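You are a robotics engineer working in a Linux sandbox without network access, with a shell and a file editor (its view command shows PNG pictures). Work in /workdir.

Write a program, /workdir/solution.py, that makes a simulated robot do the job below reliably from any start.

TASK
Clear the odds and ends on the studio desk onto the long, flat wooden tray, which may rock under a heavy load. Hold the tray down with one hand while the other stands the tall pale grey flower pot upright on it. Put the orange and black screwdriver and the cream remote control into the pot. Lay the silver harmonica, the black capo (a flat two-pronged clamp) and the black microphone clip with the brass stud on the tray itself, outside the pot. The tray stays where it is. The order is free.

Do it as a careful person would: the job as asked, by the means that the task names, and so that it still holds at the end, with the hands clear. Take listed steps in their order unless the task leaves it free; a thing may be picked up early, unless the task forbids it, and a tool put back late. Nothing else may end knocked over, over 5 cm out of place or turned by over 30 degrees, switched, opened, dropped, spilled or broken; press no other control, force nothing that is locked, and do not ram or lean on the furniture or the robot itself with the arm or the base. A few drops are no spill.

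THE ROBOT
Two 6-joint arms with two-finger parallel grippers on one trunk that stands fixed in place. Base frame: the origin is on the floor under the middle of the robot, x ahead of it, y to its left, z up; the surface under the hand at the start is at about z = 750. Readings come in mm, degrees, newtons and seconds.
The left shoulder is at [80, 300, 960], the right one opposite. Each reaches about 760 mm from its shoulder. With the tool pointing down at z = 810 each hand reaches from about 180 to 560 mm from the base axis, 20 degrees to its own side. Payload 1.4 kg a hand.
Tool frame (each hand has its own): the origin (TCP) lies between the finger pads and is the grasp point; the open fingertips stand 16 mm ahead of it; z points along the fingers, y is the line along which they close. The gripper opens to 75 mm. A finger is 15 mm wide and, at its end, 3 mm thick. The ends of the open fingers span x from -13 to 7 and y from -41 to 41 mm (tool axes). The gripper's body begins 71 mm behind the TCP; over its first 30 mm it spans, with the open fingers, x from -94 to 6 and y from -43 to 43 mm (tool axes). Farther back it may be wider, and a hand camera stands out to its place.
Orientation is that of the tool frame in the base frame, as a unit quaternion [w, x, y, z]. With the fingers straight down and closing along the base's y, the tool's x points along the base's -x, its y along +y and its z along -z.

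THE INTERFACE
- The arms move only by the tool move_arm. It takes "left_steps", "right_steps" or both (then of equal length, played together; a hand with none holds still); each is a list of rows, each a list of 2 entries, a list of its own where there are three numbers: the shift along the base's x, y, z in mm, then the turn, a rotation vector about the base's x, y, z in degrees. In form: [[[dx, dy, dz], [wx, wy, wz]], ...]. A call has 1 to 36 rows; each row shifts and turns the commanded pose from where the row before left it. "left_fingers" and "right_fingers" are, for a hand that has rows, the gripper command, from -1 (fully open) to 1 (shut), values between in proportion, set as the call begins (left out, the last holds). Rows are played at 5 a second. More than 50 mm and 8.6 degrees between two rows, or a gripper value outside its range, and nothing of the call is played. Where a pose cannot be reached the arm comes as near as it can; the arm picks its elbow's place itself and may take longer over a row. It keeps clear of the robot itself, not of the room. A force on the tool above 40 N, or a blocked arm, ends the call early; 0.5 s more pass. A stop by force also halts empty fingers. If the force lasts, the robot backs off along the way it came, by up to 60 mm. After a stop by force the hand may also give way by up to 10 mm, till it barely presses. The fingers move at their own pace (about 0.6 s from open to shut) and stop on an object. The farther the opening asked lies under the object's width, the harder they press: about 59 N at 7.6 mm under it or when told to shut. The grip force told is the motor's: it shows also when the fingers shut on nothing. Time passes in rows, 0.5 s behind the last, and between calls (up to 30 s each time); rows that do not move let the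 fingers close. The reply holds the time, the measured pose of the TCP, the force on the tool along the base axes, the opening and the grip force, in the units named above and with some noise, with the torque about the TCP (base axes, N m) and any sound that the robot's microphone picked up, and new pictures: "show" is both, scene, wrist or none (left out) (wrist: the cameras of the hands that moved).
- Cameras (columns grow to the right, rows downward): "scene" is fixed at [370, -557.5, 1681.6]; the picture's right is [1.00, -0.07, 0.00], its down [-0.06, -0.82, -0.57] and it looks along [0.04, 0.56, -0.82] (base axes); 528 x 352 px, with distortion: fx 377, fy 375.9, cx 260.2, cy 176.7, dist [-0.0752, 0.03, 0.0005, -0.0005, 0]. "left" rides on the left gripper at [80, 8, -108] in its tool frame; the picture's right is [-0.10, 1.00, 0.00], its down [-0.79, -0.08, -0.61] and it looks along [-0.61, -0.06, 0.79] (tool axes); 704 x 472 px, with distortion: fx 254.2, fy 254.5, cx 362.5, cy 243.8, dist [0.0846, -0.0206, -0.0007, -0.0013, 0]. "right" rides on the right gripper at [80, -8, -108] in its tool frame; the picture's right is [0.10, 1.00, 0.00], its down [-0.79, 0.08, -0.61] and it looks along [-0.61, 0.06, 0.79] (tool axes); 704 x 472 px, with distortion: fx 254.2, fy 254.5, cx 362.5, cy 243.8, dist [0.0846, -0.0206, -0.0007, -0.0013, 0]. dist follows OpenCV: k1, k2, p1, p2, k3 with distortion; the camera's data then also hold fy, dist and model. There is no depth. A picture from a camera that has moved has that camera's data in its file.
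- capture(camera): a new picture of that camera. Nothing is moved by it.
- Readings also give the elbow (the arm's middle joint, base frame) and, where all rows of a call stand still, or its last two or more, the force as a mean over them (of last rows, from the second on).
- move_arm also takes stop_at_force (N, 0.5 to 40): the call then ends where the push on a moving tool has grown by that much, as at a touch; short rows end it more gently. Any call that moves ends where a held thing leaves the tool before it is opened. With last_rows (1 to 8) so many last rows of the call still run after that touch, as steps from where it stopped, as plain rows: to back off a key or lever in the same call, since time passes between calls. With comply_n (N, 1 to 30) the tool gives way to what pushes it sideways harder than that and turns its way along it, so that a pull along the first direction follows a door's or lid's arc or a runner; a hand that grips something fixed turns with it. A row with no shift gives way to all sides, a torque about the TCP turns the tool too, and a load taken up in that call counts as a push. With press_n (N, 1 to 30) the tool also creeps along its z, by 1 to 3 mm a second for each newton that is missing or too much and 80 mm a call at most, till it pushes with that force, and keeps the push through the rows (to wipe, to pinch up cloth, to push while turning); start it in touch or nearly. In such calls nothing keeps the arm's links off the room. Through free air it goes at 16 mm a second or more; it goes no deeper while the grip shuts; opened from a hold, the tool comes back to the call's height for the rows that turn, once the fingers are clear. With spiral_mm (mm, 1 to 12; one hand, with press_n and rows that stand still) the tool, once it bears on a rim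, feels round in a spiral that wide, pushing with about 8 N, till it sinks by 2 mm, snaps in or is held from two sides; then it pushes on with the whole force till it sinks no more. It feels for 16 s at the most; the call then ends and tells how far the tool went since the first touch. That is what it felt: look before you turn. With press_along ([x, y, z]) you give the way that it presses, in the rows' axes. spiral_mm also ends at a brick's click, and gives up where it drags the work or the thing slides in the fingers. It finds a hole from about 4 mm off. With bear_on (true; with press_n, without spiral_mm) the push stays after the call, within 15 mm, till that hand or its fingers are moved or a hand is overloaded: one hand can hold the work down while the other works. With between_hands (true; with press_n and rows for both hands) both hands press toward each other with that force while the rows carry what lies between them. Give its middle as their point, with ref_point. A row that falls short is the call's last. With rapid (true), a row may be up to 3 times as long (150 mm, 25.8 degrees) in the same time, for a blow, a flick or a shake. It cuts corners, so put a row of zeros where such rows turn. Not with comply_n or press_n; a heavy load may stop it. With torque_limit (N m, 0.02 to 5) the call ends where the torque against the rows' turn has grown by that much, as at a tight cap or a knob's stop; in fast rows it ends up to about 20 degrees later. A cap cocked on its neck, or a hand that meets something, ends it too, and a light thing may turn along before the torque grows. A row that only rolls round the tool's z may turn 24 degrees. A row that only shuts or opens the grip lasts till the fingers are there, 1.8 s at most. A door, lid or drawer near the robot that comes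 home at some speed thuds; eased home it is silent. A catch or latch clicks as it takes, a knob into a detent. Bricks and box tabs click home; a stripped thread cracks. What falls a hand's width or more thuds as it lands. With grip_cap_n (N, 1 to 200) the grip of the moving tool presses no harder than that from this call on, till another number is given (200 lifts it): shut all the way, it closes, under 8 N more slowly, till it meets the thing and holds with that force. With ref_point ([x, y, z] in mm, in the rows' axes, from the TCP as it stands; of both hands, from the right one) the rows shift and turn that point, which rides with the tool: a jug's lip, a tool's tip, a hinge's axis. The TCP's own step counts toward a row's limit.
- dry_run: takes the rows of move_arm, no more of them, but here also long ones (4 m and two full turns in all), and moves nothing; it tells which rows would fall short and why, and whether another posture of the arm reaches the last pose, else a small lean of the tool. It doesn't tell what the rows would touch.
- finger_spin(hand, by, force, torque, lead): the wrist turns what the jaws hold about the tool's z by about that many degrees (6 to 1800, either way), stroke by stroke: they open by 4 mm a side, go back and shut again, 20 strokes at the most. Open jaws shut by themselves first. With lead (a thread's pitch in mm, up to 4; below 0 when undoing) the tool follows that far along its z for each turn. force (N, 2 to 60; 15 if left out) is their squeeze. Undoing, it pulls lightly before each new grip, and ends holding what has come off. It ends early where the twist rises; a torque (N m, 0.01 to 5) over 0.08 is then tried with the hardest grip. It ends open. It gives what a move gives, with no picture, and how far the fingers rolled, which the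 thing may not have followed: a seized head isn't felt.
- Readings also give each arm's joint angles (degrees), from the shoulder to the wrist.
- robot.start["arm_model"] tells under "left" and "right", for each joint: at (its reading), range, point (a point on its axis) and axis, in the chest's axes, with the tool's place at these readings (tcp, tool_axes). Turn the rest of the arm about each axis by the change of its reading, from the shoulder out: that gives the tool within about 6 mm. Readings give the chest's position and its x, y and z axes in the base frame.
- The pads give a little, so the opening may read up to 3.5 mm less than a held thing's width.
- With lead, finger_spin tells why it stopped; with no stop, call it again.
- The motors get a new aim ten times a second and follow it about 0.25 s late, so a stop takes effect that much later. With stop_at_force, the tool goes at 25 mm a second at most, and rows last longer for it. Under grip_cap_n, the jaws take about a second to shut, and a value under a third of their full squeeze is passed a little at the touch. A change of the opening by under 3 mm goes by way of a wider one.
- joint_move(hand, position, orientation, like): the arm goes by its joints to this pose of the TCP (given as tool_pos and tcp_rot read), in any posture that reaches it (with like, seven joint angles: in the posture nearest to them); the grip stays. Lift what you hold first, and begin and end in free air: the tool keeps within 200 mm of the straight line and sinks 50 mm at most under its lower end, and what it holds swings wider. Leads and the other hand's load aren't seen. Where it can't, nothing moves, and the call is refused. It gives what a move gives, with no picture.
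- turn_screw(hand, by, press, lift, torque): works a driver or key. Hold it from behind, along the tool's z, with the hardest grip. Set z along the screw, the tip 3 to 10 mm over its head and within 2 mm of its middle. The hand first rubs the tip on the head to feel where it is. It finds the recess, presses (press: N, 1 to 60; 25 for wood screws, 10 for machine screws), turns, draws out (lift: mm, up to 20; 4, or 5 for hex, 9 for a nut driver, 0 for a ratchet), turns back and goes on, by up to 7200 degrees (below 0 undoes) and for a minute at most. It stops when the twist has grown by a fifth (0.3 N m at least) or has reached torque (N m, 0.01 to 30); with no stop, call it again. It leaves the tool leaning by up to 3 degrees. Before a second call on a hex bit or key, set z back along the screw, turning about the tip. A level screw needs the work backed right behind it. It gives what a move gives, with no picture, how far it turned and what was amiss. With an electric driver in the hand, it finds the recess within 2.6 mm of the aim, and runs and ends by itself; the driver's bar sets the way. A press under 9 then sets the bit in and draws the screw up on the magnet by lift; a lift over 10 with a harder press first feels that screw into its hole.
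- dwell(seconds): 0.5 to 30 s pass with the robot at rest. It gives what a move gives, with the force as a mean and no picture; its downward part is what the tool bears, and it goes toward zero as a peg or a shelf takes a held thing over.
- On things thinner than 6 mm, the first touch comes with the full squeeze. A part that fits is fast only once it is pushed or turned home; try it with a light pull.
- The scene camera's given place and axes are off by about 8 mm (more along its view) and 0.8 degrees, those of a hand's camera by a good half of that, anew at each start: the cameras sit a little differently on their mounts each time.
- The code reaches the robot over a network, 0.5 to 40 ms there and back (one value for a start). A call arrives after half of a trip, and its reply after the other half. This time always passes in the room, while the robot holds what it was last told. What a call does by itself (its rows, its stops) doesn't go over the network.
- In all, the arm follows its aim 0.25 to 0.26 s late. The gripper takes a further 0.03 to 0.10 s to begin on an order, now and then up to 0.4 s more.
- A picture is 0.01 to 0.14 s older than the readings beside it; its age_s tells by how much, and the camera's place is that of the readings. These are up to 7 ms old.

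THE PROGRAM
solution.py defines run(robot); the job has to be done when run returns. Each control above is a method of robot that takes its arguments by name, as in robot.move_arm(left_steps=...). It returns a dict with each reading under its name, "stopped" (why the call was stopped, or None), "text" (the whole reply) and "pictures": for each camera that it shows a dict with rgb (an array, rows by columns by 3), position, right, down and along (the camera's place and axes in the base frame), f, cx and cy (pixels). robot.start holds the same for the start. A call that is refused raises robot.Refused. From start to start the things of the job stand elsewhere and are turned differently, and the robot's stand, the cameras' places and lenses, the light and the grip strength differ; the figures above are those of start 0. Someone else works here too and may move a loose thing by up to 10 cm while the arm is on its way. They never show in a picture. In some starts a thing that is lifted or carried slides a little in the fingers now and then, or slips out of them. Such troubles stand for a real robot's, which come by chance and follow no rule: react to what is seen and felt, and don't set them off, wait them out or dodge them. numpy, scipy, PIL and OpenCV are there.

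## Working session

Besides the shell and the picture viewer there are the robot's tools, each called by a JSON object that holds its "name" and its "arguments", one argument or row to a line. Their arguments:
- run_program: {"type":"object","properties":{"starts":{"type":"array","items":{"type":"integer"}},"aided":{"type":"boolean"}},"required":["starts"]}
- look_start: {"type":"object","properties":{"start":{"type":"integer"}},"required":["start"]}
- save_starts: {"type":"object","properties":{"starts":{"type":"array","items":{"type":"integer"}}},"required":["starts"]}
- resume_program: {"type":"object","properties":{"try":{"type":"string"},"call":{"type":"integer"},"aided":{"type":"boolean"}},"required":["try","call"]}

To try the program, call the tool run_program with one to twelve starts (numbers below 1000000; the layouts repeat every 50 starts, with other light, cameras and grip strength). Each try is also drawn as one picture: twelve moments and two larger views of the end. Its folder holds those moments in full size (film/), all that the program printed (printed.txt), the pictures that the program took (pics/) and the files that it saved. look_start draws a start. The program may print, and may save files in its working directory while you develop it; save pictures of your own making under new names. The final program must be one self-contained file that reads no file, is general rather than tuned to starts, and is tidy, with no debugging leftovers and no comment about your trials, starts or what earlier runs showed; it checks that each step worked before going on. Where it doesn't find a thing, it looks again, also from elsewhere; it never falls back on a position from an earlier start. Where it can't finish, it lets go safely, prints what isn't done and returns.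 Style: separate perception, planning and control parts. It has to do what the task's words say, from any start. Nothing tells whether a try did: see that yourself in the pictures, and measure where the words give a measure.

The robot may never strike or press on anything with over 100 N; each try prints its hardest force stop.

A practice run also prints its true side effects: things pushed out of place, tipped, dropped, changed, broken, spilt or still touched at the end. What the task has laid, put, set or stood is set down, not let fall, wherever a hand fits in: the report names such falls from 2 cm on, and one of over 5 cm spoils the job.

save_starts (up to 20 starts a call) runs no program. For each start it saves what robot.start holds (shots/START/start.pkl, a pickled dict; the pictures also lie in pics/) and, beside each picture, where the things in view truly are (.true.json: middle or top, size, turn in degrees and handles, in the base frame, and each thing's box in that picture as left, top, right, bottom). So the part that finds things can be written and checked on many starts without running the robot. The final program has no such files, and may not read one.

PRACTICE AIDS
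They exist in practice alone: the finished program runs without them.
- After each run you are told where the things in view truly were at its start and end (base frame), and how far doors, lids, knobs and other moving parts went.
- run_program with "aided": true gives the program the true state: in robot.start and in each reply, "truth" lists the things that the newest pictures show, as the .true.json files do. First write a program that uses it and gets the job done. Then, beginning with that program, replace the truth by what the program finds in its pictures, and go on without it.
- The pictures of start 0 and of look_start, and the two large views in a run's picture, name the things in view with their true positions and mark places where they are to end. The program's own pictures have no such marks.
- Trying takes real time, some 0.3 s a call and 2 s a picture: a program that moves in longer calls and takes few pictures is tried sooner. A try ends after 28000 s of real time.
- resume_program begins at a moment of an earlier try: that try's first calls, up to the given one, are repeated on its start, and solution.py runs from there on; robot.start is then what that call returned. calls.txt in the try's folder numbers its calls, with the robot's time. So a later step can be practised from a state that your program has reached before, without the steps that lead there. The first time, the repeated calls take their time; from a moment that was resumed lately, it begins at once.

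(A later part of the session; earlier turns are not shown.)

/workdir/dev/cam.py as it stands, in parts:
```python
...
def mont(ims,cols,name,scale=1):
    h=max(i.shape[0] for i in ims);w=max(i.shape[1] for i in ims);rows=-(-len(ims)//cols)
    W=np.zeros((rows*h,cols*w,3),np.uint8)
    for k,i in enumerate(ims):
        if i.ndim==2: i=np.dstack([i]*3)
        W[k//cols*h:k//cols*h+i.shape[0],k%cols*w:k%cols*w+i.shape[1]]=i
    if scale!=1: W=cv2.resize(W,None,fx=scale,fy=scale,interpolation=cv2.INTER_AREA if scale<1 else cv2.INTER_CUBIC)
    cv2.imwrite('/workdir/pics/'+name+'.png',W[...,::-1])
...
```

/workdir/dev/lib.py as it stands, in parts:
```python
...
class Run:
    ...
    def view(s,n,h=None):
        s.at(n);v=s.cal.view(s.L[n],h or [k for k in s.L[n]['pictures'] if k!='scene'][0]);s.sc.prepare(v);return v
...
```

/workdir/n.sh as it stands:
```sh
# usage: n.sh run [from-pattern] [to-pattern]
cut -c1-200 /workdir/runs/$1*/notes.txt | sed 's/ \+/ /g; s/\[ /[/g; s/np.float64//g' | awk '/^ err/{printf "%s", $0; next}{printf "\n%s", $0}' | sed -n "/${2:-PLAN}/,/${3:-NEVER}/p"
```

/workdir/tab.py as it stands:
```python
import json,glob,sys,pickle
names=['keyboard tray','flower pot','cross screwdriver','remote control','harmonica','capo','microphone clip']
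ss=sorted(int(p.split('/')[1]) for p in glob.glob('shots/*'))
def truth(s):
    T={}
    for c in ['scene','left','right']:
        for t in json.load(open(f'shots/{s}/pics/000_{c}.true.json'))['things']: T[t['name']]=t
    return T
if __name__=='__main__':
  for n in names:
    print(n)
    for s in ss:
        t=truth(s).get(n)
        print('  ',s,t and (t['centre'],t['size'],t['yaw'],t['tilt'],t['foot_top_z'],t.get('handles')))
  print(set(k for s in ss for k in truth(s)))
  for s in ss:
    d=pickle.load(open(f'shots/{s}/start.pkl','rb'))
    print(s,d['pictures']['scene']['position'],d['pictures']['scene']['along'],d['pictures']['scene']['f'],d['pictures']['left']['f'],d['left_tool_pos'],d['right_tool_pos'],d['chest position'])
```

```bash
cd /workdir && cat src/b_calib.py; cat dev/dbg.txt; cat dev/res.txt; cat dev/lib.py
```

```text
# =============================================================================
# Calibration: where the cameras and the fingers truly are
# =============================================================================

# Outline of a finger as its camera sees it (tool axes, y counted from the pad),
# from the outer root over the tip down the back edge; then the carriage's edge.
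FINGER_OUTLINE = np.array([[10.8, 20.8, -58.9], [8.1, 23.3, -54.3], [6.9, 7.1, -12.1], [6.9, 2.3, 14.9],
                           [5.3, 0.2, 16.3], [-6.4, -0.3, 14.1], [-39.5, 1.2, -24.2],
                           [9.3, -12.8, -64.8], [9.3, -31.5, -64.7]])
FINGER_EDGES = [(0, 1, 4), (1, 2, 12), (2, 3, 6), (3, 4, 2), (4, 5, 4), (5, 6, 12)]
CARRIAGE_EDGE = (7, 8, 6)
# The tray's upper edges, anticlockwise; its x runs along it and its raised strip is at -y.
TRAY_EDGES = np.array([[[220, 75, 8], [-220, 75, 8]], [[-220, 75, 8], [-220, -50, 8]],
                       [[-220, -75, 14], [220, -75, 14]], [[220, -50, 8], [220, 75, 8]]], float)
MOUNT_SPREAD = np.array([4, 4, 4, 0.3, 0.3, 0.3])


def nominal_mount(hand):
    """The camera's pose in the tool frame as built."""
    s = SIDE[hand]
    axes = [[-0.0976 * s, 0.9952, 0], [-0.7872, -0.0772 * s, -0.6118], [-0.6089, -0.0597 * s, 0.7910]]
    return Pose([79.8, 7.7 * s, -108], turn(turn_vector(np.transpose(axes))))


def nudged(pose, change):
    return Pose(pose.p + change[:3], turn(change[3:]) @ pose.R)


def outline_pixels(view, camera, points, tangents):
    """Pixels of outline points and the picture normals there."""
    pixels = view.project(points, camera)
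    along = unit(view.project(points + 0.01 * tangents, camera) - pixels)
    return pixels, np.stack([along[..., 1], -along[..., 0]], -1)


def finger_outline(view):
    points, tangents = [], []
    for side in (-1, 1):
        for a, b, count in FINGER_EDGES + [CARRIAGE_EDGE] * (side == SIDE[view.hand]):
            run = FINGER_OUTLINE[b] - FINGER_OUTLINE[a]
            shares = (np.arange(count)[:, None] + 0.5) / count * 0.8 + 0.1
            points.append((FINGER_OUTLINE[a] + shares * run + [0, view.opening / 2, 0]) * [1, side, 1])
            tangents.append(np.tile(-side * run * [1, side, 1], (count, 1)))
    return np.vstack(points), np.vstack(tangents)


def fit_mount(views):
    """The camera's pose on the hand, from the outline of the dark open fingers in its pictures."""
    view, nominal = views[0], nominal_mount(views[0].hand)
    light = np.mean([np.sqrt(v.rgb.max(2).astype(np.float32)) for v in views], 0)
    points, tangents = finger_outline(view)
    shifts = lattice(*[np.arange(-14, 14.1, 1)] * 3)
    pixels, normals = outline_pixels(view, nominal, points - shifts[:, None], tangents)
    contrast = sample(light, pixels + 2.5 * normals) - sample(light, pixels - 2.5 * normals)
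    change = np.r_[shifts[np.clip(contrast, -1, 2).mean(1).argmax()], 0, 0, 0]
    offsets = np.arange(-4, 4.1, 0.2)
    for _ in range(3):
        pixels, normals = outline_pixels(view, nudged(nominal, change), points, tangents)
        across = pixels[:, None] + offsets[:, None] * normals[:, None]
        rise = sample(light, across + normals[:, None]) ** 2 - sample(light, across - normals[:, None]) ** 2
        edge = across[np.arange(len(points)), rise.argmax(1)]

        def misfit(x):
            off = ((view.project(points, nudged(nominal, x)) - edge) * normals).sum(1)
            return np.r_[off[rise.max(1) > 6] / 0.7, x / MOUNT_SPREAD]

        change = least_squares(misfit, change, loss="soft_l1").x
    return nudged(nominal, change)


def uncovered_pixels(view, mount):
    """Mask of the picture without the fingers and the gripper's body."""
    covered = np.zeros(view.rgb.shape[:2], np.uint8)
    finger = np.vstack([FINGER_OUTLINE[:7], [[-75, 1, -66], [-40, 23, -72], [9, 23, -68]]])
    body = lattice([-90, 10], [-43, -20, 0, 20, 43], [-64, -80, -105])
    outlines = [view.project((finger + [0, view.opening / 2, 0]) * [1, side, 1], mount) for side in (-1, 1)]
    corners = view.project(body, mount)
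    corners = corners[corners[:, 0] > -900]
    corners = np.vstack([corners, corners + [0, 300]])
    outlines.append(cv2.convexHull(corners.astype(np.float32)))
    for outline in outlines:
        cv2.fillPoly(covered, [np.rint(outline).astype(np.int32)], 1)
    covered[:3] = 1
    return 1 - cv2.dilate(covered, np.ones((7, 7), np.uint8)).astype(np.float32)


class ArmModel:
    """Turns an arm's readings into true poses: joint offsets, sag under its own weight, camera mount."""

    # Spread of the unknowns: six joint offsets, four compliances (degrees per N m), the mount.
    SPREAD = np.array([0.7, 0.7, 0.7, 2.5, 2.5, 3.5, 0.06, 0.1, 0.4, 0.4, 0.5, 0.5, 0.5, 0.2, 0.2, 0.2])
    PLAY = np.array([0.12, 0.1, 0.1, 0.2, 0.2, 0.2])
    LIMIT_MARGIN = np.array([4, 4, 12, 3, 6, 3])

    def __init__(self, start, hand):
        self.chain = Chain(start, hand)
        self.finger_mount = nominal_mount(hand)
        self.errors = np.zeros(len(self.SPREAD))

    @property
    def mount(self):
        return nudged(self.finger_mount, self.errors[10:])

    def bending(self, angles):
        """Matrix from the offsets and compliances to the error of each joint."""
        p, R, points, axes = (part[0] for part in self.chain.forward(angles))
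        centres = np.array([points[0], points[1:3].mean(0), points[2:4].mean(0), points[4], points[5],
                            p + R @ [-44, 0, -90]])
        weights = -np.outer([0, 14, 10, 4.5, 4, 5], UP) / 1000
        torques = [axes[j] @ np.cross(centres[j:] - points[j], weights[j:]).sum(0) for j in range(6)]
        return np.hstack([np.eye(6), np.diag(torques)[:, 1:5]])

    def true_pose(self, reading, angles, play=0.0):
        true_angles = angles + self.bending(angles) @ self.errors[:10] + play
        return self.chain.pose(true_angles) @ self.chain.pose(angles).inverse() @ reading

    def postures(self, poses):
        """True joint angles for true poses, and whether the arm reaches each with ease."""
        return self.chain.solve(poses, self.LIMIT_MARGIN, self.errors[:6])

    def readings_for(self, poses):
        """What the motors read when the tool truly is at each of these poses."""
        angles, _ = self.chain.solve(poses, offsets=self.errors[:6])
        return [self.chain.pose(q - self.bending(q) @ self.errors[:10]) @ self.chain.pose(q).inverse() @ t
                for q, t in zip(angles, poses)]

    def camera_slopes(self, view):
        """How the camera's place and turn (radians) change with the errors and with the joints' play."""
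        _, R, points, axes = (part[0] for part in self.chain.forward(view.angles))
        joints = np.radians(np.vstack([np.cross(axes, view.camera.p - points).T, axes.T]))
        mount = np.block([[R, np.zeros((3, 3))], [np.zeros((3, 3)), np.radians(R)]])
        return np.hstack([joints @ self.bending(view.angles), mount]), joints


def desk_features(view):
    """SIFT features of the picture as seen from straight above: pixels and descriptors."""
    height = view.camera.p[2] - DESK_Z
    reach = 1.9 * height
    grid = Grid(np.maximum(view.camera.p[:2] - reach, (150, -750)),
                np.minimum(view.camera.p[:2] + reach, (880, 750)), np.clip(height / 380, 0.5, 0.9))
    pixels = view.project(grid.points(DESK_Z + 15)).astype(np.float32)
    grey = sample(cv2.cvtColor(view.rgb, cv2.COLOR_RGB2GRAY), pixels)
    mask = cv2.erode((sample(view.clear, pixels) > 0.99).astype(np.uint8), np.ones((13, 13), np.uint8))
    sift = cv2.SIFT_create(nfeatures=2500, contrastThreshold=0.015, edgeThreshold=6)
    spots = {k.pt: cv2.KeyPoint(*k.pt, k.size, 0, k.response, k.octave)
             for k in sift.detect(grey, mask) if k.size * grid.cell < 14}
    spots, descriptors = sift.compute(grey, list(spots.values()))
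    if not spots:
        return np.zeros((0, 2)), np.zeros((0, 128), np.float32)
    return (sample(pixels, np.array([k.pt for k in spots])),
            np.sqrt(descriptors / np.maximum(descriptors.sum(1, keepdims=True), 1)))


def match_features(a, b):
    """Index pairs of the features that two views share."""
    (pixels_a, marks_a), (pixels_b, marks_b) = a.features, b.features
    if min(len(pixels_a), len(pixels_b)) < 10:
        return np.zeros((0, 2), int)
    unlike = np.sqrt(np.maximum(2 - 2 * marks_a @ marks_b.T, 0))
    at_a, at_b = a.on_level(pixels_a, DESK_Z + 15), b.on_level(pixels_b, DESK_Z + 15)
    unlike[np.hypot(at_a[:, :1] - at_b[:, 0], at_a[:, 1:2] - at_b[:, 1]) > 80] = 0.8
    best = unlike.argmin(1)
    first, second = np.partition(unlike, 1, axis=1)[:, :2].T
    good = np.flatnonzero((first < 0.75 * second) & (first < 0.42)
                          & (unlike.argmin(0)[best] == np.arange(len(best))))
    return np.c_[good, best[good]]


def feature_products(views, seen_in, track, bearings, points, tolerance):
    """Per view and feature, the products of the slopes by camera (6), by place (3) and the miss (1)."""
    rays = np.einsum("nij,nj->ni", np.array([v.camera.R for v in views])[seen_in], bearings)
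    offsets = points[track] - np.array([v.camera.p for v in views])[seen_in]
    toward, distance = unit(offsets), np.linalg.norm(offsets, axis=1)
    miss = 300 * np.linalg.norm(toward - rays, axis=1)
    weight = (300 / 0.7 / np.sqrt(1 + (miss / tolerance) ** 2))[:, None, None]
    by_point = weight * (np.eye(3) - toward[:, :, None] * toward[:, None]) / distance[:, None, None]
    by_turn = weight * np.cross(np.eye(3), rays[:, None])
    terms = np.concatenate([-by_point, by_turn, by_point, weight * (toward - rays)[..., None]], 2)
    products = np.zeros((len(views), len(points), 10, 10))
    products[seen_in, track] = terms.transpose(0, 2, 1) @ terms
    return products


def tray_edge_terms(view, tray, tolerance):
    """How far the tray's outline in a view lies from where it should, with the slopes by camera and by tray."""
    ends = tray.apply(TRAY_EDGES)
    shares = np.linspace(0.04, 0.96, 12)[:, None, None]
    points = (ends[:, 0] + shares * (ends[:, 1] - ends[:, 0])).reshape(-1, 3)
    tangents = np.tile(unit(ends[:, 1] - ends[:, 0]), (len(shares), 1))
    offsets = points - view.camera.p
    distance, outward = np.linalg.norm(offsets, axis=1)[:, None], unit(np.cross(offsets, tangents))
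    steps = np.arange(-3 - tolerance, 3 + tolerance, 0.2)
    pixels = view.project(points[:, None] + steps[:, None] / 300 * (distance * outward)[:, None])
    rise = ndimage.gaussian_filter1d(sample(view.tone, pixels)[..., 1], 4, order=1, mode="nearest")
    good = ((rise.max(1) > 0.006) & (sample(view.clear, pixels).min(1) > 0.99)
            & ((np.cross(tangents, UP) * offsets).sum(1) > 0))
    miss = steps[rise.argmax(1)]
    weight = good / 0.7 / np.sqrt(1 + (miss / tolerance) ** 2)
    by_shift = 300 * weight[:, None] * outward / distance
    by_turn = 300 * weight[:, None] * np.cross(offsets / distance, outward)
    by_yaw = np.radians((by_shift * np.cross(UP, points - tray.p)).sum(1))
    view.dbg = (miss * distance[:, 0] / 300, good)  #DBG
    return weight * miss, np.hstack([by_shift, by_turn]), -np.c_[by_shift[:, :2], by_yaw]


class Calibration:
    """Finds both arms' errors by a bundle adjustment over the survey pictures."""

    def __init__(self, start):
        self.arms = {hand: ArmModel(start, hand) for hand in HANDS}
        self.matches = {}

    def place(self, view, play=0.0):
        arm = self.arms[view.hand]
        view.camera = arm.true_pose(view.reading, view.angles, play) @ arm.mount

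    def view(self, reply, hand):
        view = View(reply, hand)
        self.place(view)
        view.clear = uncovered_pixels(view, self.arms[hand].mount)
        return view

    def fit_mounts(self, views):
        for hand, arm in self.arms.items():
            arm.finger_mount = fit_mount([v for v in views if v.hand == hand])
        for view in views:
            self.place(view)
            view.clear = uncovered_pixels(view, self.arms[view.hand].mount)

    def tracks(self, views):
        """Features seen in three views or more: view, point, pixel of each sighting."""
        fresh = [view for view in views if view.features is None]
        for view in fresh:
            view.features = desk_features(view)
        self.matches = {(a, b): match_features(a, b) if a in fresh or b in fresh else self.matches[a, b]
                        for a, b in itertools.combinations(views, 2)}
        first = np.cumsum([0] + [len(v.features[0]) for v in views])
        links = np.vstack([pairs + first[[views.index(a), views.index(b)]] for (a, b), pairs in self.matches.items()])
        _, track = connected_components(coo_matrix((np.ones(len(links)), links.T), (first[-1],) * 2), False)
        seen_in = np.repeat(np.arange(len(views)), np.diff(first))
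        counts = coo_matrix((np.ones(len(track)), (track, seen_in))).toarray()
        keep = ((counts.sum(1) >= 3) & (counts.max(1) == 1))[track]
        if keep.sum() < 30:
            raise Trouble("the pictures have too little in common to measure the arms")
        pixels = np.vstack([v.features[0] for v in views])
        return seen_in[keep], np.unique(track[keep], return_inverse=True)[1], pixels[keep]

    def adjust(self, views, tray=None, settled=False):
        """Gauss-Newton over the arms' errors, each view's joint play, the tray's pose and the features' places.

        The tray, once it is found, gives the scale and the level.  Returns its better pose,
        unless that is settled.
        """
        seen_in, track, pixels = self.tracks(views)
        count, size = len(views), len(ArmModel.SPREAD)
        bearings, points = np.zeros((len(track), 3)), np.zeros((track.max() + 1, 3))
        for i in np.unique(seen_in):
            bearings[seen_in == i] = views[i].bearings(pixels[seen_in == i])
            points[track[seen_in == i]] = views[i].on_level(pixels[seen_in == i], DESK_Z + 15)
        x = np.concatenate([self.arms[hand].errors for hand in HANDS] + [np.zeros(6 * count + 3)])
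        prior = np.r_[ArmModel.SPREAD, ArmModel.SPREAD, np.tile(ArmModel.PLAY, count),
                      np.full(3, 0.01 if settled else 50)] ** -2.0
        for tolerance in np.maximum(12 * 0.7 ** np.arange(*((2, 12) if settled else (0, 20))), 0.6):
            slopes = np.zeros((count, 6, len(x)))
            for i, view in enumerate(views):
                own = slice(size * HANDS.index(view.hand), size * (HANDS.index(view.hand) + 1))
                play = slice(2 * size + 6 * i, 2 * size + 6 * i + 6)
                self.arms[view.hand].errors = x[own]
                self.place(view, x[play])
                slopes[i, :, own], slopes[i, :, play] = self.arms[view.hand].camera_slopes(view)
            products = feature_products(views, seen_in, track, bearings, points, tolerance)
            per_view, per_point = products.sum(1), products.sum(0)
            spread = np.linalg.inv(per_point[:, 6:9, 6:9] + 1e-3 * np.eye(3))
            coupling = np.einsum("vcx,vpck->xpk", slopes, products[:, :, :6, 6:9], optimize=True)
            carried = np.einsum("xpk,pkl->xpl", coupling, spread).reshape(len(x), -1)
            normal = (np.einsum("vcx,vcd,vdy->xy", slopes, per_view[:, :6, :6], slopes, optimize=True)
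                      - carried @ coupling.reshape(len(x), -1).T + np.diag(prior))
            slope = (np.einsum("vcx,vc->x", slopes, per_view[:, :6, 9])
                     - carried @ per_point[:, 6:9, 9].ravel() + prior * x)
            moved = tray and flat_pose(*(tray.p[:2] + x[-3:-1]), DESK_Z, tray.yaw + x[-1])
            for view, by_unknowns in zip(views, slopes) if tray else ():
                miss, by_camera, by_tray = tray_edge_terms(view, moved, tolerance)
                rows = by_camera @ by_unknowns
                rows[:, -3:] = by_tray
                normal, slope = normal + rows.T @ rows, slope + rows.T @ miss
            step = -np.linalg.solve(normal, slope)
            x = x + step
            points -= np.einsum("pkl,pl->pk", spread, per_point[:, 6:9, 9] + np.tensordot(step, coupling, 1))
        self.dbg = (x, points, np.linalg.inv(normal))  #DBG
        return moved

import pickle, time, traceback
np.set_printoptions(precision=1, suppress=True, linewidth=200)
LOG, NOTES, TRUTH, ERRS = [], [], {}, []
TN = {"tray": "keyboard tray", "screwdriver": "cross screwdriver"}
def note(*a):
    NOTES.append(" ".join(str(x) for x in a))
def log(arms, rows, options):
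    L = arms.reply
    if not LOG:
        TRUTH.update({t["name"]: dict(t, n=0) for t in arms.robot.start.get("truth", [])})
    LOG.append(L)
    ERRS.append({h: arms.calibration.arms[h].errors.copy() for h in HANDS})
    if L.get("pictures"):
        TRUTH.update({t["name"]: dict(t, n=len(LOG)) for t in L.get("truth", [])})
    for h in rows:
        P = arms.pose(h)
        note(f"  #{len(LOG)} t{L['time_s']:.0f} {h[0]} n{len(rows[h])}", {k[-7:]: np.round(np.array(v, float), 2).tolist() for k, v in options.items()} or "", P.p, "F", L.get(h + "_mean force") or L[h + "_ft_force"], "w", L[h + "_width"], L[h + "_grasp_force"], "pic" if L.get("pictures") else "", (L["stopped"] or "")[:110], *[f"{k}={v}" for k, v in L.items() if "sound" in k or "heard" in k or "pressing" in k])
def true_of(scene, shape):
    t, y = TRUTH.get(TN.get(shape.name, shape.name)), TRUTH.get("keyboard tray")
    if not t:
        return None, None
    M = scene.tray @ flat_pose(*y["centre"][:2], 750, y["yaw"]).inverse()
    return M @ flat_pose(*t["centre"][:2], t["foot_top_z"][0], t["yaw"] + 90 * (shape.name == REMOTE.name)), t
def seen(scene, shape, pose, match):
    P, t = true_of(scene, shape)
    note("   seen", shape.name, pose.p, round(pose.yaw), f"q{match:.2f}", *(["off", pose.p - P.p, round((pose.yaw - P.yaw + 90) % 180 - 90), "tilt", t["tilt"], "@", t["n"]] if P else []))
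def planned(w, shape, plan):
    if not plan:
        return note("PLAN", shape.name, "none")
    c, g, d = plan
    P, E = g.pose(w.scene.poses[shape]), d.release @ g.on_thing.inverse()
    note(f"PLAN {shape.name} c{c:.1f} {g.hand} grip{shape.grips.index(g.grip)} op{g.opening:.0f}", P.p, "z", P.R[:, 2].round(2).tolist(), "->", w.scene.tray.local(E.p).round(), d.release.p, d.release.R[:, 2].round(2).tolist())
def peek(w):
    if not TRUTH:
        return
    shape, g, _ = w.held
    w.arms.view(g.hand)
    P, t = true_of(w.scene, shape)
    E = w.arms.pose(g.hand) @ g.on_thing.inverse()
    note("   peek true-model", np.r_[P.p[:2], t["centre"][2]] - E.apply(shape.height / 2 * UP), "yaw", round((P.yaw - E.yaw + 90) % 180 - 90), "tilt", t["tilt"], round(np.degrees(np.arccos(E.R[2, 2]))), "foot", t["foot_top_z"][0], round(E.apply(shape.points)[:, 2].min()), "@", t["n"])
def dump(robot, w):
    note(traceback.format_exc()[-1500:], "cpu", round(time.process_time()))
    open("notes.txt", "w").write("\n".join(NOTES) + "\n")
    sc = w.scene
    extra = dict(mounts={h: (a.finger_mount.p, a.finger_mount.R) for h, a in w.calibration.arms.items()}, errs=ERRS)
    if sc:
        extra.update(tray=(sc.tray.p, sc.tray.R), edge=(sc.front_edge.p, sc.front_edge.R), desk=sc.palette.desk, gear=sc.gear_distance.astype(np.float32), lead=sc.lead_distance.astype(np.float32))
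    pickle.dump(dict(log=[robot.start] + LOG, **extra), open("log.pkl", "wb"))

def restore(robot, run, n):
    import glob
    D = pickle.load(open(glob.glob('/workdir/runs/' + run + '*')[0] + '/log.pkl', 'rb')); L = D['log']
    w = Worker(robot); w.calibration = w.arms.calibration = cal = Calibration(L[0])
    for h in HANDS:
        cal.arms[h].finger_mount = Pose(*D['mounts'][h]); cal.arms[h].errors = D['errs'][n][h]
    sc = w.scene = Scene.__new__(Scene); sc.calibration = cal; sc.tray = Pose(*D['tray']); sc.front_edge = Pose(*D['edge'])
    sc.palette = Palette.__new__(Palette); sc.palette.desk = D['desk']
    sc.grid = Grid(*WORK_AREA, 2); sc.gear_distance = D['gear']; sc.lead_distance = D['lead']
    sc.survey = [cal.view(L[i], h) for i in range(8) for h in HANDS]; sc.close_ups = []
    for r in L[:n + 1]:
        if r.get('pictures'): TRUTH.update({t['name']: dict(t, n=0) for t in r.get('truth', [])})
    sc.poses = {s: true_of(sc, s)[0] for s in ORDER}; sc.poses[POT] = Pose(sc.poses[POT].p)
    w.planner = Planner(sc); w.pot_place = sc.tray.apply([30, 13, 8])
    return w
import glob,pickle,sys,time
import numpy as np, cv2
np.set_printoptions(precision=2,suppress=True,linewidth=200)
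sys.path.insert(0,'/workdir'); sys.path.insert(0,'/workdir/dev')
src=''.join(open(f).read() for f in sorted(glob.glob('/workdir/src/*.py')))
import os
if not os.path.exists('/workdir/dev/sol.py') or open('/workdir/dev/sol.py').read()!=src: open('/workdir/dev/sol.py','w').write(src)
from sol import *
import sol
from cam import mont
def drawbox(im,v,t,col=(0,255,0)):
    P0=flat_pose(*t['centre'],t['yaw']);h=np.array(t['size'])/2
    for ax in range(3):
        for a in (-1,1):
            for b in (-1,1):
                P=np.zeros((40,3));P[:,ax]=np.linspace(-1,1,40);P[:,(ax+1)%3]=a;P[:,(ax+2)%3]=b
                uv=v.project(P0.apply(P*h)); uv=uv[uv[:,0]>-900]
                if len(uv)>1: cv2.polylines(im,[np.int32(uv*16)],False,col,1,cv2.LINE_AA,4)
def loadlog(run):
    D=pickle.load(open(glob.glob('/workdir/runs/'+run+'*')[0]+'/log.pkl','rb'))
    return D['log'] if isinstance(D,dict) else [r for t,r in D]
def truthof(run):
    import re,json
    s=int(re.search(r'start(\d+)',glob.glob('/workdir/runs/'+run+'*')[0]).group(1))%50; T={}
    for c in ['scene','left','right']:
        for t in json.load(open(f'/workdir/shots/{s}/pics/000_{c}.true.json'))['things']: T[t['name']]=t
    return T
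def loadcal(run):
    return pickle.load(open(glob.glob('/workdir/runs/'+run+'*')[0]+'/cal.pkl','rb'))
def truepose(T,name,tray):
    t=T['keyboard tray'];M=tray@flat_pose(*t['centre'][:2],750,t['yaw']).inverse();t=T[name]
    return M@flat_pose(*t['centre'][:2],t['foot_top_z'][0],t['yaw'])
def orthoim(v,P,z,hx,hy,res=.25):
    g=Grid((-hx,-hy),(hx,hy),res); im=sample(v.rgb,v.project(P.apply(g.points(z)))).transpose(1,0,2)[::-1].copy()
    im=np.uint8(255*(im/255.)**.7)
    for x in range(-100,101,10):
        for y in range(-100,101,10): cv2.circle(im,(int((x+hx)/res),int((hy-y)/res)),2 if x==0 or y==0 else 1,(0,255,0),-1)
    return im
TN={TRAY:'keyboard tray',POT:'flower pot',SCREWDRIVER:'cross screwdriver',REMOTE:'remote control',HARMONICA:'harmonica',CLIP:'microphone clip',CAPO:'capo'}
def tpose(T,sh,tray):
    return truepose(T,TN[sh],tray)@flat_pose(0,0,0,90*(sh is REMOTE))
sol.note=lambda *a:print(*a)
sol.seen=lambda sc,sh,P,q:None
def slim(sc):
    for v in sc.survey+sc.close_ups: v.colours=None
    return sc
class Run:
    def __init__(s,run):
        s.dir=glob.glob('/workdir/runs/'+run+'*')[0];D=s.D=pickle.load(open(s.dir+'/log.pkl','rb'));s.L=D['log'];s.cal=Calibration(s.L[0])
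        for h in HANDS: s.cal.arms[h].finger_mount=Pose(*D['mounts'][h])
        sc=s.sc=Scene.__new__(Scene);sc.calibration=s.cal;sc.tray=Pose(*D['tray']);sc.front_edge=Pose(*D['edge']);sc.palette=Palette.__new__(Palette);sc.palette.desk=D['desk']
        sc.grid=Grid(*WORK_AREA,2);sc.gear_distance=D['gear'];sc.lead_distance=D['lead'];sc.poses={}
    def at(s,n):
        for h in HANDS: s.cal.arms[h].errors=s.D['errs'][min(max(n,8),len(s.D['errs'])-1)][h]
    def view(s,n,h=None):
        s.at(n);v=s.cal.view(s.L[n],h or [k for k in s.L[n]['pictures'] if k!='scene'][0]);s.sc.prepare(v);return v
    def tool(s,n,h):
        s.at(n);return s.cal.arms[h].true_pose(read_pose(s.L[n],h),read_angles(s.L[n],h))
    def truth(s,n):
        T={}
        for r in s.L[:n+1]:
            if r.get('pictures'): T.update({t['name']:t for t in r.get('truth',[])})
        return T
    def true(s,n,sh): return tpose(s.truth(n),sh,s.sc.tray)
def outline(im,v,sh,P,col=(0,255,0),k=1,o=(0,0)):
    for _,pts in sh.parts:
        uv=v.project(P.apply(pts));uv=(uv[uv[:,0]>-900]-o+.5)*k-.5
        if len(uv)>2: cv2.polylines(im,[cv2.convexHull(np.int32(uv*16))],True,col,1,cv2.LINE_AA,4)
def crop(v,p,half=60,k=4,g=.55):
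    c=np.int32(v.project(np.array([p],float))[0]);o=np.clip(c-half,0,np.array([704,472])-2*half)
    im=cv2.resize(v.rgb[o[1]:o[1]+2*half,o[0]:o[0]+2*half],None,fx=k,fy=k,interpolation=cv2.INTER_CUBIC)
    return np.uint8(255*(im/255.)**g),o
```

```bash
cd /workdir && sh n.sh 012 "PLAN flower" | cut -c1-190 | head -120
```

```text
PLAN flower pot c0.3 right grip9 op40 [497.2 -186.4 921.2] z [0.0, 0.34, -0.94] -> [30. 13. 8.] [343.3 -51.1 926.2] [0.0, 0.34, -0.94]
 #60 t151 r n5 {'fingers': -0.07} [364.9 -175.3 823.8] F [0.61, 0.18, -2.13] w 40.1 0.0 
 #61 t155 r n18 [498.7 -187.2 975.7] F [-9.74, -1.71, -4.03] w 40.1 0.1 pic  err [1.4 -0.7 -0.5] 0.5
 seen flower pot [569.5 -180.8 750. ] 0 q0.70 off [0.5 -1.4 0. ] -83 tilt 0 @ 61
 #62 t158 l n5 {'fingers': 0.57} [280.5 290.6 962. ] F [2.46, -0.35, 0.27] w 15.4 0.0 
 #63 t162 l n15 [457.8 116.1 829.8] F [-10.2, 4.3, 0.8] w 15.4 0.2  err [-0.8 0.1 0.5] 0.1
 #64 t164 l n6 [460.1 114.4 787.6] F [0.7, -0.2, 1.5] w 15.4 0.1  err [1.5 -1.7 1.3] 0.1
 #65 t166 l n7 [459.6 116.3 776.3] F [6.2, -2.5, 5.2] w 15.4 0.0  err [1. 0.3 7. ] 0.2
 #66 t167 l n5 {'press_n': 6.0, 's_along': [0.0, 0.0, -1.0], 'bear_on': 1.0} [459.5 116.3 776. ] F [3.23, -1.42, 6.8] w 15.4 0.0 left_still pressing with=6
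 #67 t169 r n3 [500.4 -183.5 958.4] F [1.18, 0.08, 1.93] w 40.1 0.0 pic left_still pressing with=6 err [-0.6 0.7 0.2] 0.6
 seen flower pot [566.5 -178.5 752.5] 0 q0.70 off [-2.5 0.8 2.5] -83 tilt 0 @ 67
 #68 t170 r n1 [497.6 -182.8 953.2] F [5.4, 0.5, 1.7] w 40.1 0.1 left_still pressing with=6 err [-0.4 -0.9 -3.5] 0.7
 #69 t170 r n1 [496.8 -181. 956.8] F [8.6, -0.1, 1.8] w 40.1 0.2 left_still pressing with=6 err [-1.2 0.9 0.1] 0.1
 #70 t172 r n5 [498.8 -182.3 933.6] F [4.7, 1.0, 2.0] w 40.1 0.1 left_still pressing with=6 err [0.8 -0.4 0.9] 0.3
 #71 t173 r n4 [498. -181.7 919.4] F [7.2, 1.8, 1.5] w 40.1 0.1 left_still pressing with=6 err [0. 0.2 -0.3] 0.4
 #72 t175 r n5 {'fingers': 1.0} [500.8 -181.7 920. ] F [0.71, -0.03, 0.41] w 6.8 58.9 left_still pressing with=6
 #73 t177 r n5 [501.4 -182.2 921.4] F [-7.0, -2.2, -5.6] w 6.8 59.1 left_still pressing with=6 err [0.6 -0.4 1.4] 0.2
 #74 t179 r n8 [496.1 -182.9 976.7] F [-5.5, -1.2, -9.3] w 6.8 59.0 left_still pressing with=6 err [-1.9 -1. 1. ] 0.4
 #75 t180 r n1 [496.1 -182.9 976.8] F [-6.66, -1.96, -9.35] w 6.8 59.0 pic left_still pressing with=6
 peek true-model [-2.2 1.5 -3.7] yaw 87 tilt 2 0 foot 801.0 808 @ 75
 #76 t185 r n22 [343.4 -49. 958.9] F [5.3, 3.5, -5.1] w 6.8 59.5 left_still pressing with=6 err [0. 2.1 -2.3] 0.6
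 #77 t186 r n1 [343.3 -49. 958.8] F [4.85, 3.7, -5.19] w 6.8 58.5 pic left_still pressing with=6
 peek true-model [-3. 1.2 -6.3] yaw 87 tilt 2 1 foot 780.0 789 @ 77
 #78 t187 r n3 [343.5 -52.1 941.4] F [6.2, 6.8, -4.4] w 6.8 59.1 left_still pressing with=6 err [0.2 -0.9 0.2] 0.1
 #79 t191 r n16 [336.7 -52.7 932. ] F [-5.0, -3.9, 1.9] w 6.9 58.9 left_still pressing with=6 err [-6.6 -1.6 5.8] 1.0
 #80 t193 r n5 [337.2 -54.1 931. ] F [-2.9, 0.0, 9.5] w 6.9 59.4 left_still pressing with=6 err [-6.1 -3. 9.8] 0.7
 #81 t194 r n1 [337.3 -54. 930.8] F [-3.05, -0.57, 9.31] w 6.9 59.2 pic left_still pressing with=6
 peek true-model [-2.2 2.8 -2.3] yaw 88 tilt 1 1 foot 757.0 761 @ 81
 #82 t195 r n5 {'fingers': 0.04} [345.6 -50.4 914.7] F [-2.58, -0.94, 1.54] w 35.7 0.0 left_still pressing with=6
 #83 t198 r n7 [344.7 -50.7 981.7] F [-0.85, -1.27, -2.85] w 35.7 0.0 pic left_still pressing with=6 err [1.4 0.4 0.5] 0.6
 #84 t200 l n7 [456. 117.8 817.3] F [-2.7, 0.7, -2.6] w 15.4 0.0  err [-3.3 1.7 -23.6] 1.0
 #85 t203 l n15 [284. 291.3 963.6] F [4.9, -0.1, 1.7] w 15.4 0.1  err [4. 1.3 3.6] 1.1
 #86 t205 l n5 {'fingers': -1.0} [282. 291.5 963.4] F [2.55, -0.25, 0.87] w 74.8 0.1 
 #87 t211 r n27 [280.7 -288.7 961.8] F [5.4, 2.2, 1.3] w 35.7 0.1  err [0.7 1.3 1.8] 0.4
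 #88 t213 r n5 {'fingers': -1.0} [280.6 -289.1 961.5] F [2.82, 1.03, 0.86] w 74.6 0.0 
 #89 t214 l n1 [281.6 291.5 963.2] F [2.3, 0.06, 0.42] w 74.8 0.0 pic 
 #90 t215 r n1 [280.5 -289.1 961.4] F [2.59, 1.03, 1.1] w 74.6 0.1 pic 
 seen flower pot [400.9 -47.1 761. ] 0 q0.73 off [0.2 3.3 3. ] -87 tilt 0 @ 90
PLAN remote control c9.6 right grip1 op54 [345.9 -266.4 765.9] z [-0.01, -0.17, -0.98] -> [30. 7. 97.] [420.9 -47.1 889.7] [0.64, 0.0, -0.77]
 #91 t218 r n5 {'fingers': -0.44} [280.1 -289.3 961.4] F [0.91, 0.49, -0.06] w 53.9 0.1 
 #92 t223 r n22 [344.1 -266.4 820.3] F [-1.47, -1.72, 1.73] w 53.9 0.0 pic  err [-1.9 -0. -0.6] 0.7
 seen remote control [342.9 -307.2 750. ] 86 q0.88 off [0.7 -0.5 0. ] 0 tilt 0 @ 92
 #93 t226 r n2 [347. -265. 806.4] F [-0.05, -0.61, 1.67] w 53.9 0.1 pic  err [1. 0.6 0.5] 0.3
 seen remote control [342.9 -307.2 750. ] 86 q0.89 off [0.7 -0.5 0. ] 1 tilt 0 @ 93
 #94 t226 r n1 [345.8 -266.2 801.7] F [-0.2, 0.5, 2.0] w 53.9 0.1  err [0.3 -0.6 -0.2] 0.4
 #95 t228 r n4 [344.6 -265.1 778. ] F [0.2, -0.3, 1.5] w 53.9 0.0  err [-0.9 0.5 0.1] 0.4
 #96 t229 r n4 [344.7 -266.7 768.6] F [-3.6, -1.4, 4.6] w 53.8 0.1  err [-0.9 -1.1 3.7] 0.2
 #97 t231 r n5 {'fingers': 1.0} [345.9 -266.4 768.8] F [-3.04, -0.55, 4.72] w 33.3 59.0 
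 #98 t233 r n8 [344.9 -266.5 815.2] F [-0.3, 0.0, -3.0] w 33.3 58.3  err [-0.6 -0.9 -5.7] 0.3
 #99 t234 r n1 [345.1 -266.4 815.1] F [-0.07, 0.26, -2.82] w 33.3 58.5 pic 
 peek true-model [-1. 1.3 -3.2] yaw -1 tilt 0 0 foot 795.0 800 @ 99
 #100 t240 r n25 [419.1 -45.8 1048.4] F [-2.4, -5.4, -3.6] w 33.3 59.2  err [-1.8 1.3 -1.3] 0.8
 #101 t241 r n1 [418.9 -45.7 1048.4] F [-1.99, -3.49, -2.8] w 33.3 59.4 pic 
 peek true-model [1.8 0.5 -3.6] yaw -1 tilt 49 49 foot 961.0 965 @ 101
 #102 t242 l n1 [281.2 291.5 963.3] F [1.0, -0.02, -0.34] w 74.8 0.0 pic 
 seen flower pot [400.9 -50.1 758.5] 0 q0.63 off [0.2 0.3 0.5] -87 tilt 0 @ 102
 #103 t245 r n10 [420.1 -49.1 935.8] F [-1.3, 1.6, 1.8] w 33.3 59.1  err [-0.7 -2.1 1.1] 0.4
 #104 t247 r n10 {'t_force': 6.0} [421.3 -47.5 890. ] F [1.2, 0.9, 1.4] w 33.3 58.8  err [0.4 -0.4 0.3] 0.6
 #105 t248 r n1 [421.3 -47.5 890. ] F [-0.48, 0.62, 1.37] w 33.3 58.7 pic 
 peek true-model [0.8 -0. -2.9] yaw 0 tilt 50 50 foot 802.0 806 @ 105
 #106 t250 r n5 {'fingers': -0.21} [421. -47.5 889. ] F [-2.15, -1.38, 0.5] w 45.3 0.1 
 #107 t255 r n17 [423.9 -45.7 1050.9] F [-3.96, -5.21, -4.25] w 45.3 0.1 pic  err [3. 1.4 1.2] 0.8
 #108 t258 r n17 [497.8 -20.7 987.2] F [-4.7, -2.3, 0.2] w 45.3 0.1 pic  err [51.9 26.4 -8.8] 35.6
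PLAN screwdriver c0.8 left grip0 op54 [535.1 159.3 769.9] z [-0.01, -0.17, -0.98] -> [22. 28. 125.] [420.2 -41.9 946.7] [0.91, 0.24, -0.34]
 #109 t262 r n19 [280.5 -289.1 961.6] F [6.6, 0.9, 2.3] w 45.3 0.0  err [0.5 0.9 1.6] 0.5
 #110 t264 r n5 {'fingers': -1.0} [279. -290.2 961.3] F [0.31, 1.08, -0.2] w 75.0 0.1 
 #111 t266 l n5 {'fingers': -0.44} [281.1 291.4 963.4] F [0.87, -0.08, -0.22] w 53.7 0.0 
 #112 t270 l n17 [535.4 156.7 825.2] F [-7.14, 0.95, 0.35] w 53.7 0.0 pic  err [0.3 -2.6 0.3] 0.2
 seen screwdriver [533.1 90. 750. ] -92 q0.85 off [0.3 1.2 0. ] -1 tilt 0 @ 112
 #113 t273 l n2 [537.9 159.4 813.9] F [0.2, -0.61, 1.76] w 53.7 0.1 pic  err [2. -0.3 4. ] 0.7
 seen screwdriver [534.6 91.1 750. ] -92 q0.86 off [1.8 2.3 0. ] -1 tilt 0 @ 113
 #114 t274 l n2 [536.3 161.8 802.6] F [-4.6, -0.7, 0.9] w 53.7 0.1  err [-1.1 1. -3.3] 0.5
 #115 t274 l n1 [537.1 161. 805.6] F [-4.8, -0.1, -0.1] w 53.7 0.1  err [-0.3 0.2 -0.3] 0.3
 #116 t276 l n4 [537.8 160.5 781.9] F [0.7, 0.0, 1.7] w 53.7 0.1  err [0.4 -0.3 0. ] 0.3
 #117 t277 l n4 [538. 160.9 769.7] F [0.7, -1.6, 1.1] w 53.7 0.1  err [0.6 0.1 0.8] 0.2
 #118 t279 l n5 {'fingers': 1.0} [538. 160.6 769. ] F [3.12, -0.19, 1.58] w 32.4 58.8 
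 #119 t281 l n8 [533.3 162.3 817. ] F [3.6, -0.1, -3.0] w 32.4 59.2  err [-4.1 1.5 -7.9] 0.8
 #120 t282 l n1 [533.4 162.3 816.9] F [1.07, -0.17, -2.79] w 32.4 58.8 pic 
 peek true-model [-2.8 -2.6 -0.8] yaw 0 tilt 1 1 foot 796.0 796 @ 120
 #121 t290 l n38 [429. 4. 1173.3] F [2.8, -5.2, 4.6] w 32.4 58.9 
 #122 t292 l n38 [423.6 -43.9 1136.1] F [0.2, 2.9, -2.9] w 32.4 58.9  err [3.4 -2. 1.4] 1.9
 #123 t292 l n1 [421.9 -42.8 1129.6] F [2.7, -7.8, 2.8] w 32.4 58.9  err [1.7 -0.9 -5.1] 0.8
 #124 t293 l n1 [419.4 -39.1 1144.8] F [1.9, -5.1, 3.2] w 32.4 58.8  err [-0.8 2.8 10.1] 1.3
 #125 t294 l n2 [419.1 -42.4 1127.7] F [0.1, 4.8, -2.6] w 32.4 59.0  err [-1.1 -0.5 -7. ] 1.2
 #126 t295 l n1 [419.1 -42.3 1127.8] F [0.28, -0.49, -0.11] w 32.4 58.6 pic 
 peek true-model [-4.6 -4.3 -5.5] yaw -4 tilt 80 80 foot 949.0 959 @ 126
 #127 t296 r n1 [279.5 -290.6 961.8] F [-0.09, 0.25, -0.48] w 75.0 0.1 pic 
 seen flower pot [404.6 -48.6 759. ] 0 q0.58 off [3.9 1.8 1. ] -87 tilt 0 @ 127
 #128 t299 l n12 [419.6 -41.6 992.9] F [0.5, -5.1, 0.5] w 32.4 58.8  err [-0.6 0.3 1.2] 0.3
 #129 t301 l n10 {'t_force': 6.0} [419.5 -42. 972.4] F [-0.5, 1.4, -0.1] w 32.4 59.1 stopped in row 7 (left hand): the force on the tool changed by as much as was asked; the commanded pose n
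 #130 t302 l n1 [419.8 -41.8 972.4] F [-0.42, 0.93, 0.23] w 32.4 59.0 pic 
 peek true-model [-5.6 -2.4 -5.1] yaw -5 tilt 80 80 foot 794.0 804 @ 130
 #131 t304 l n5 {'fingers': -0.17} [419.9 -42. 972.4] F [-0.85, 1.91, 0.03] w 44.4 0.1 
 #132 t308 l n17 [422.4 -42.8 1140.2] F [-1.46, 5.1, -2.9] w 44.4 0.0 pic  err [2.2 -1. 5.6] 0.9
 #133 t312 l n17 [468.9 -48.8 963.3] F [3.6, -2.9, 1.4] w 44.4 0.0 pic  err [23.1 -1.7 -32.7] 35.4
 #134 t316 l n21 [282.7 287.3 965.2] F [4.5, -0.5, 1.6] w 44.4 0.0  err [2.7 -2.7 5.2] 1.1
 #135 t318 l n5 {'fingers': -1.0} [282.2 287.6 965.1] F [3.22, -0.91, 1.34] w 75.0 0.0 
NoneType: None
 cpu 50
```

```bash
cd /workdir/dev && cat > w2.py <<'E'
from lib import *
R=Run(sys.argv[1])
ims=[]
for a in sys.argv[2:]:
    n=int(a.rstrip('lr')); h={'l':'left','r':'right'}.get(a[-1])
    v=R.view(n,h); im=v.rgb.copy(); cv2.putText(im,a,(5,20),0,.7,(0,255,0),2); ims.append(im)
mont(ims,2,'a',1 if len(ims)<=4 else .75)
E
python w2.py 012 107 108 132 133
```

```text
(no output)
```

View /workdir/pics/a.png

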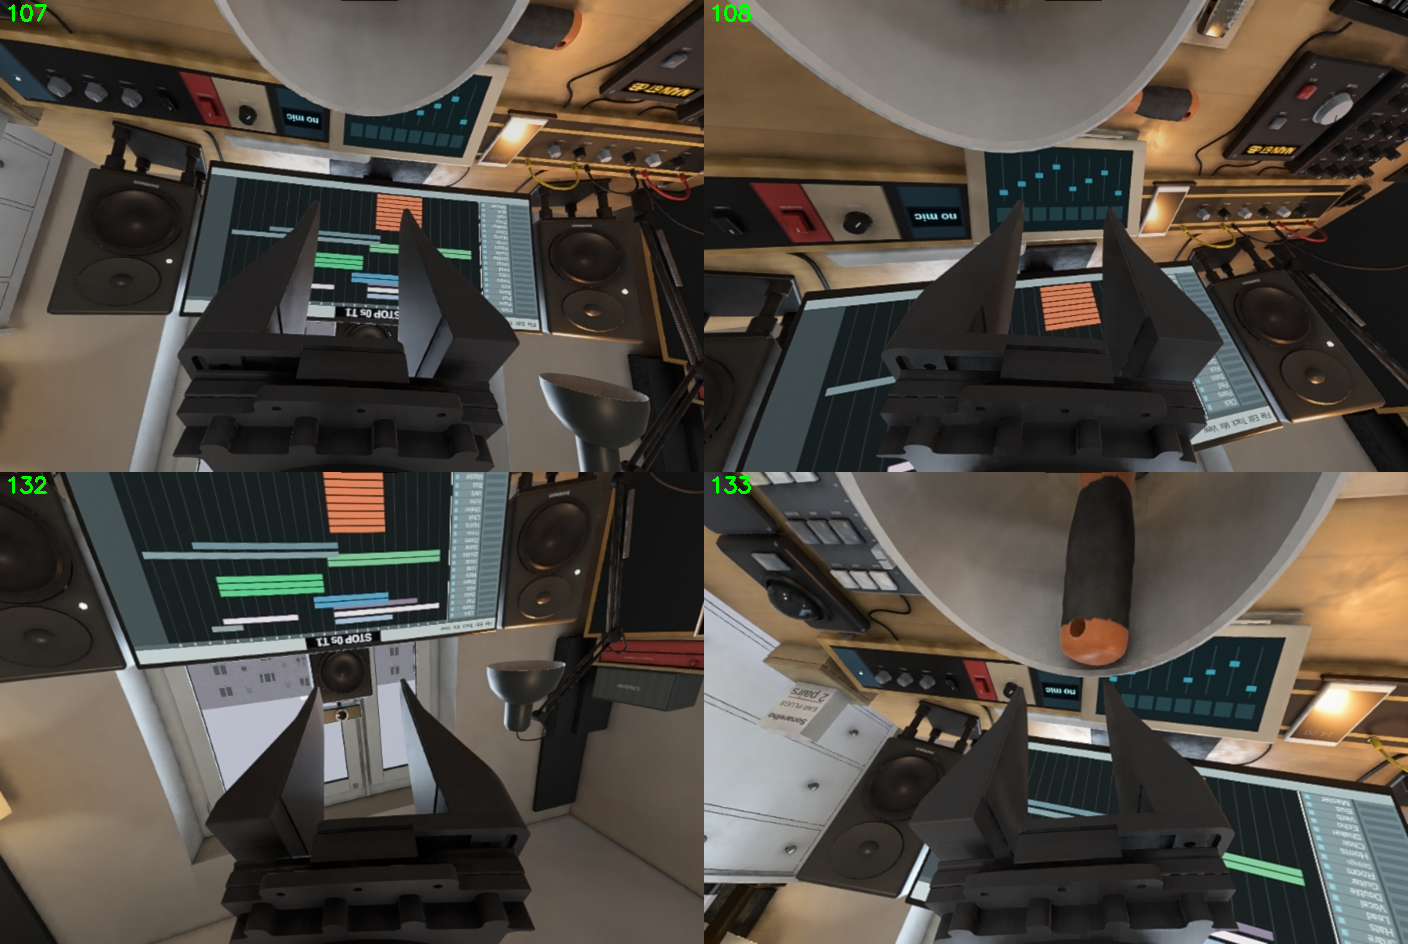

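```bash
cd /workdir/dev && cat pl4.py pl6.py | head -70; python - <<'E'
from lib import *
R=Run('012'); print(R.cal.arms['left'].chain.limits.T)
E
```

```text
from pl1 import *
os.chdir('/workdir')
from tab import truth
def synth(s,base='005_start0'):
    sc=loadscene(base);T=truth(s);t=T['keyboard tray'];new=flat_pose(*t['centre'][:2],750,t['yaw']%180-180)
    M=sc.tray@new.inverse();pts=M.apply(sc.grid.points(750))
    sc.gear_distance=sc.grid.lookup(sc.gear_distance,pts);sc.lead_distance=sc.grid.lookup(sc.lead_distance,pts)
    sc.front_edge=M.inverse()@sc.front_edge;sc.tray=new
    sc.poses={sh:flat_pose(*T[TN[sh]]['centre'][:2],750,T[TN[sh]]['yaw']+90*(sh is REMOTE)) for sh in TN if sh is not TRAY and TN[sh] in T}
    sc.poses[POT]=Pose(sc.poses[POT].p)
    return sc
if __name__=='__main__':
  G,W=cache(grasps_on),cache(ways_into_pot)
  for s in map(int,sys.argv[1:]):
    sc=synth(s);pl=Planner(sc);pl.grasps_on,pl.ways_into_pot=G,W
    for sh in FOR_TRAY: sc.poses.pop(sh,None)
    out=f'{s:2} {sc.tray.p[:2]}'
    for sh in (POT,)+FOR_POT:
        if sh not in sc.poses: continue
        if sh is not POT: out+=f' |{sh.name[:3]} {(sc.poses[sh].p-sc.tray.p)[:2].round()} {sc.poses[sh].yaw:4.0f}:'
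        for along in (130,100,60,20,-20):
            place=sc.tray.apply([along,13,8]);p=pl.transfer(sh,pot_place=place) if sh is POT else pl.transfer(sh,{**sc.poses,POT:Pose(place)})
            out+=f' {p[0]:3.0f}{p[1].hand[0]}' if p else '   - '
    print(out)
from pl4 import *
for s in map(int,sys.argv[1:]):
    print(s,end=' ');planall(synth(s),False)
[[-148.  -88.    2.  -88.    2. -118.]
 [ 173.  118.  175.   88.  178.  118.]]
```

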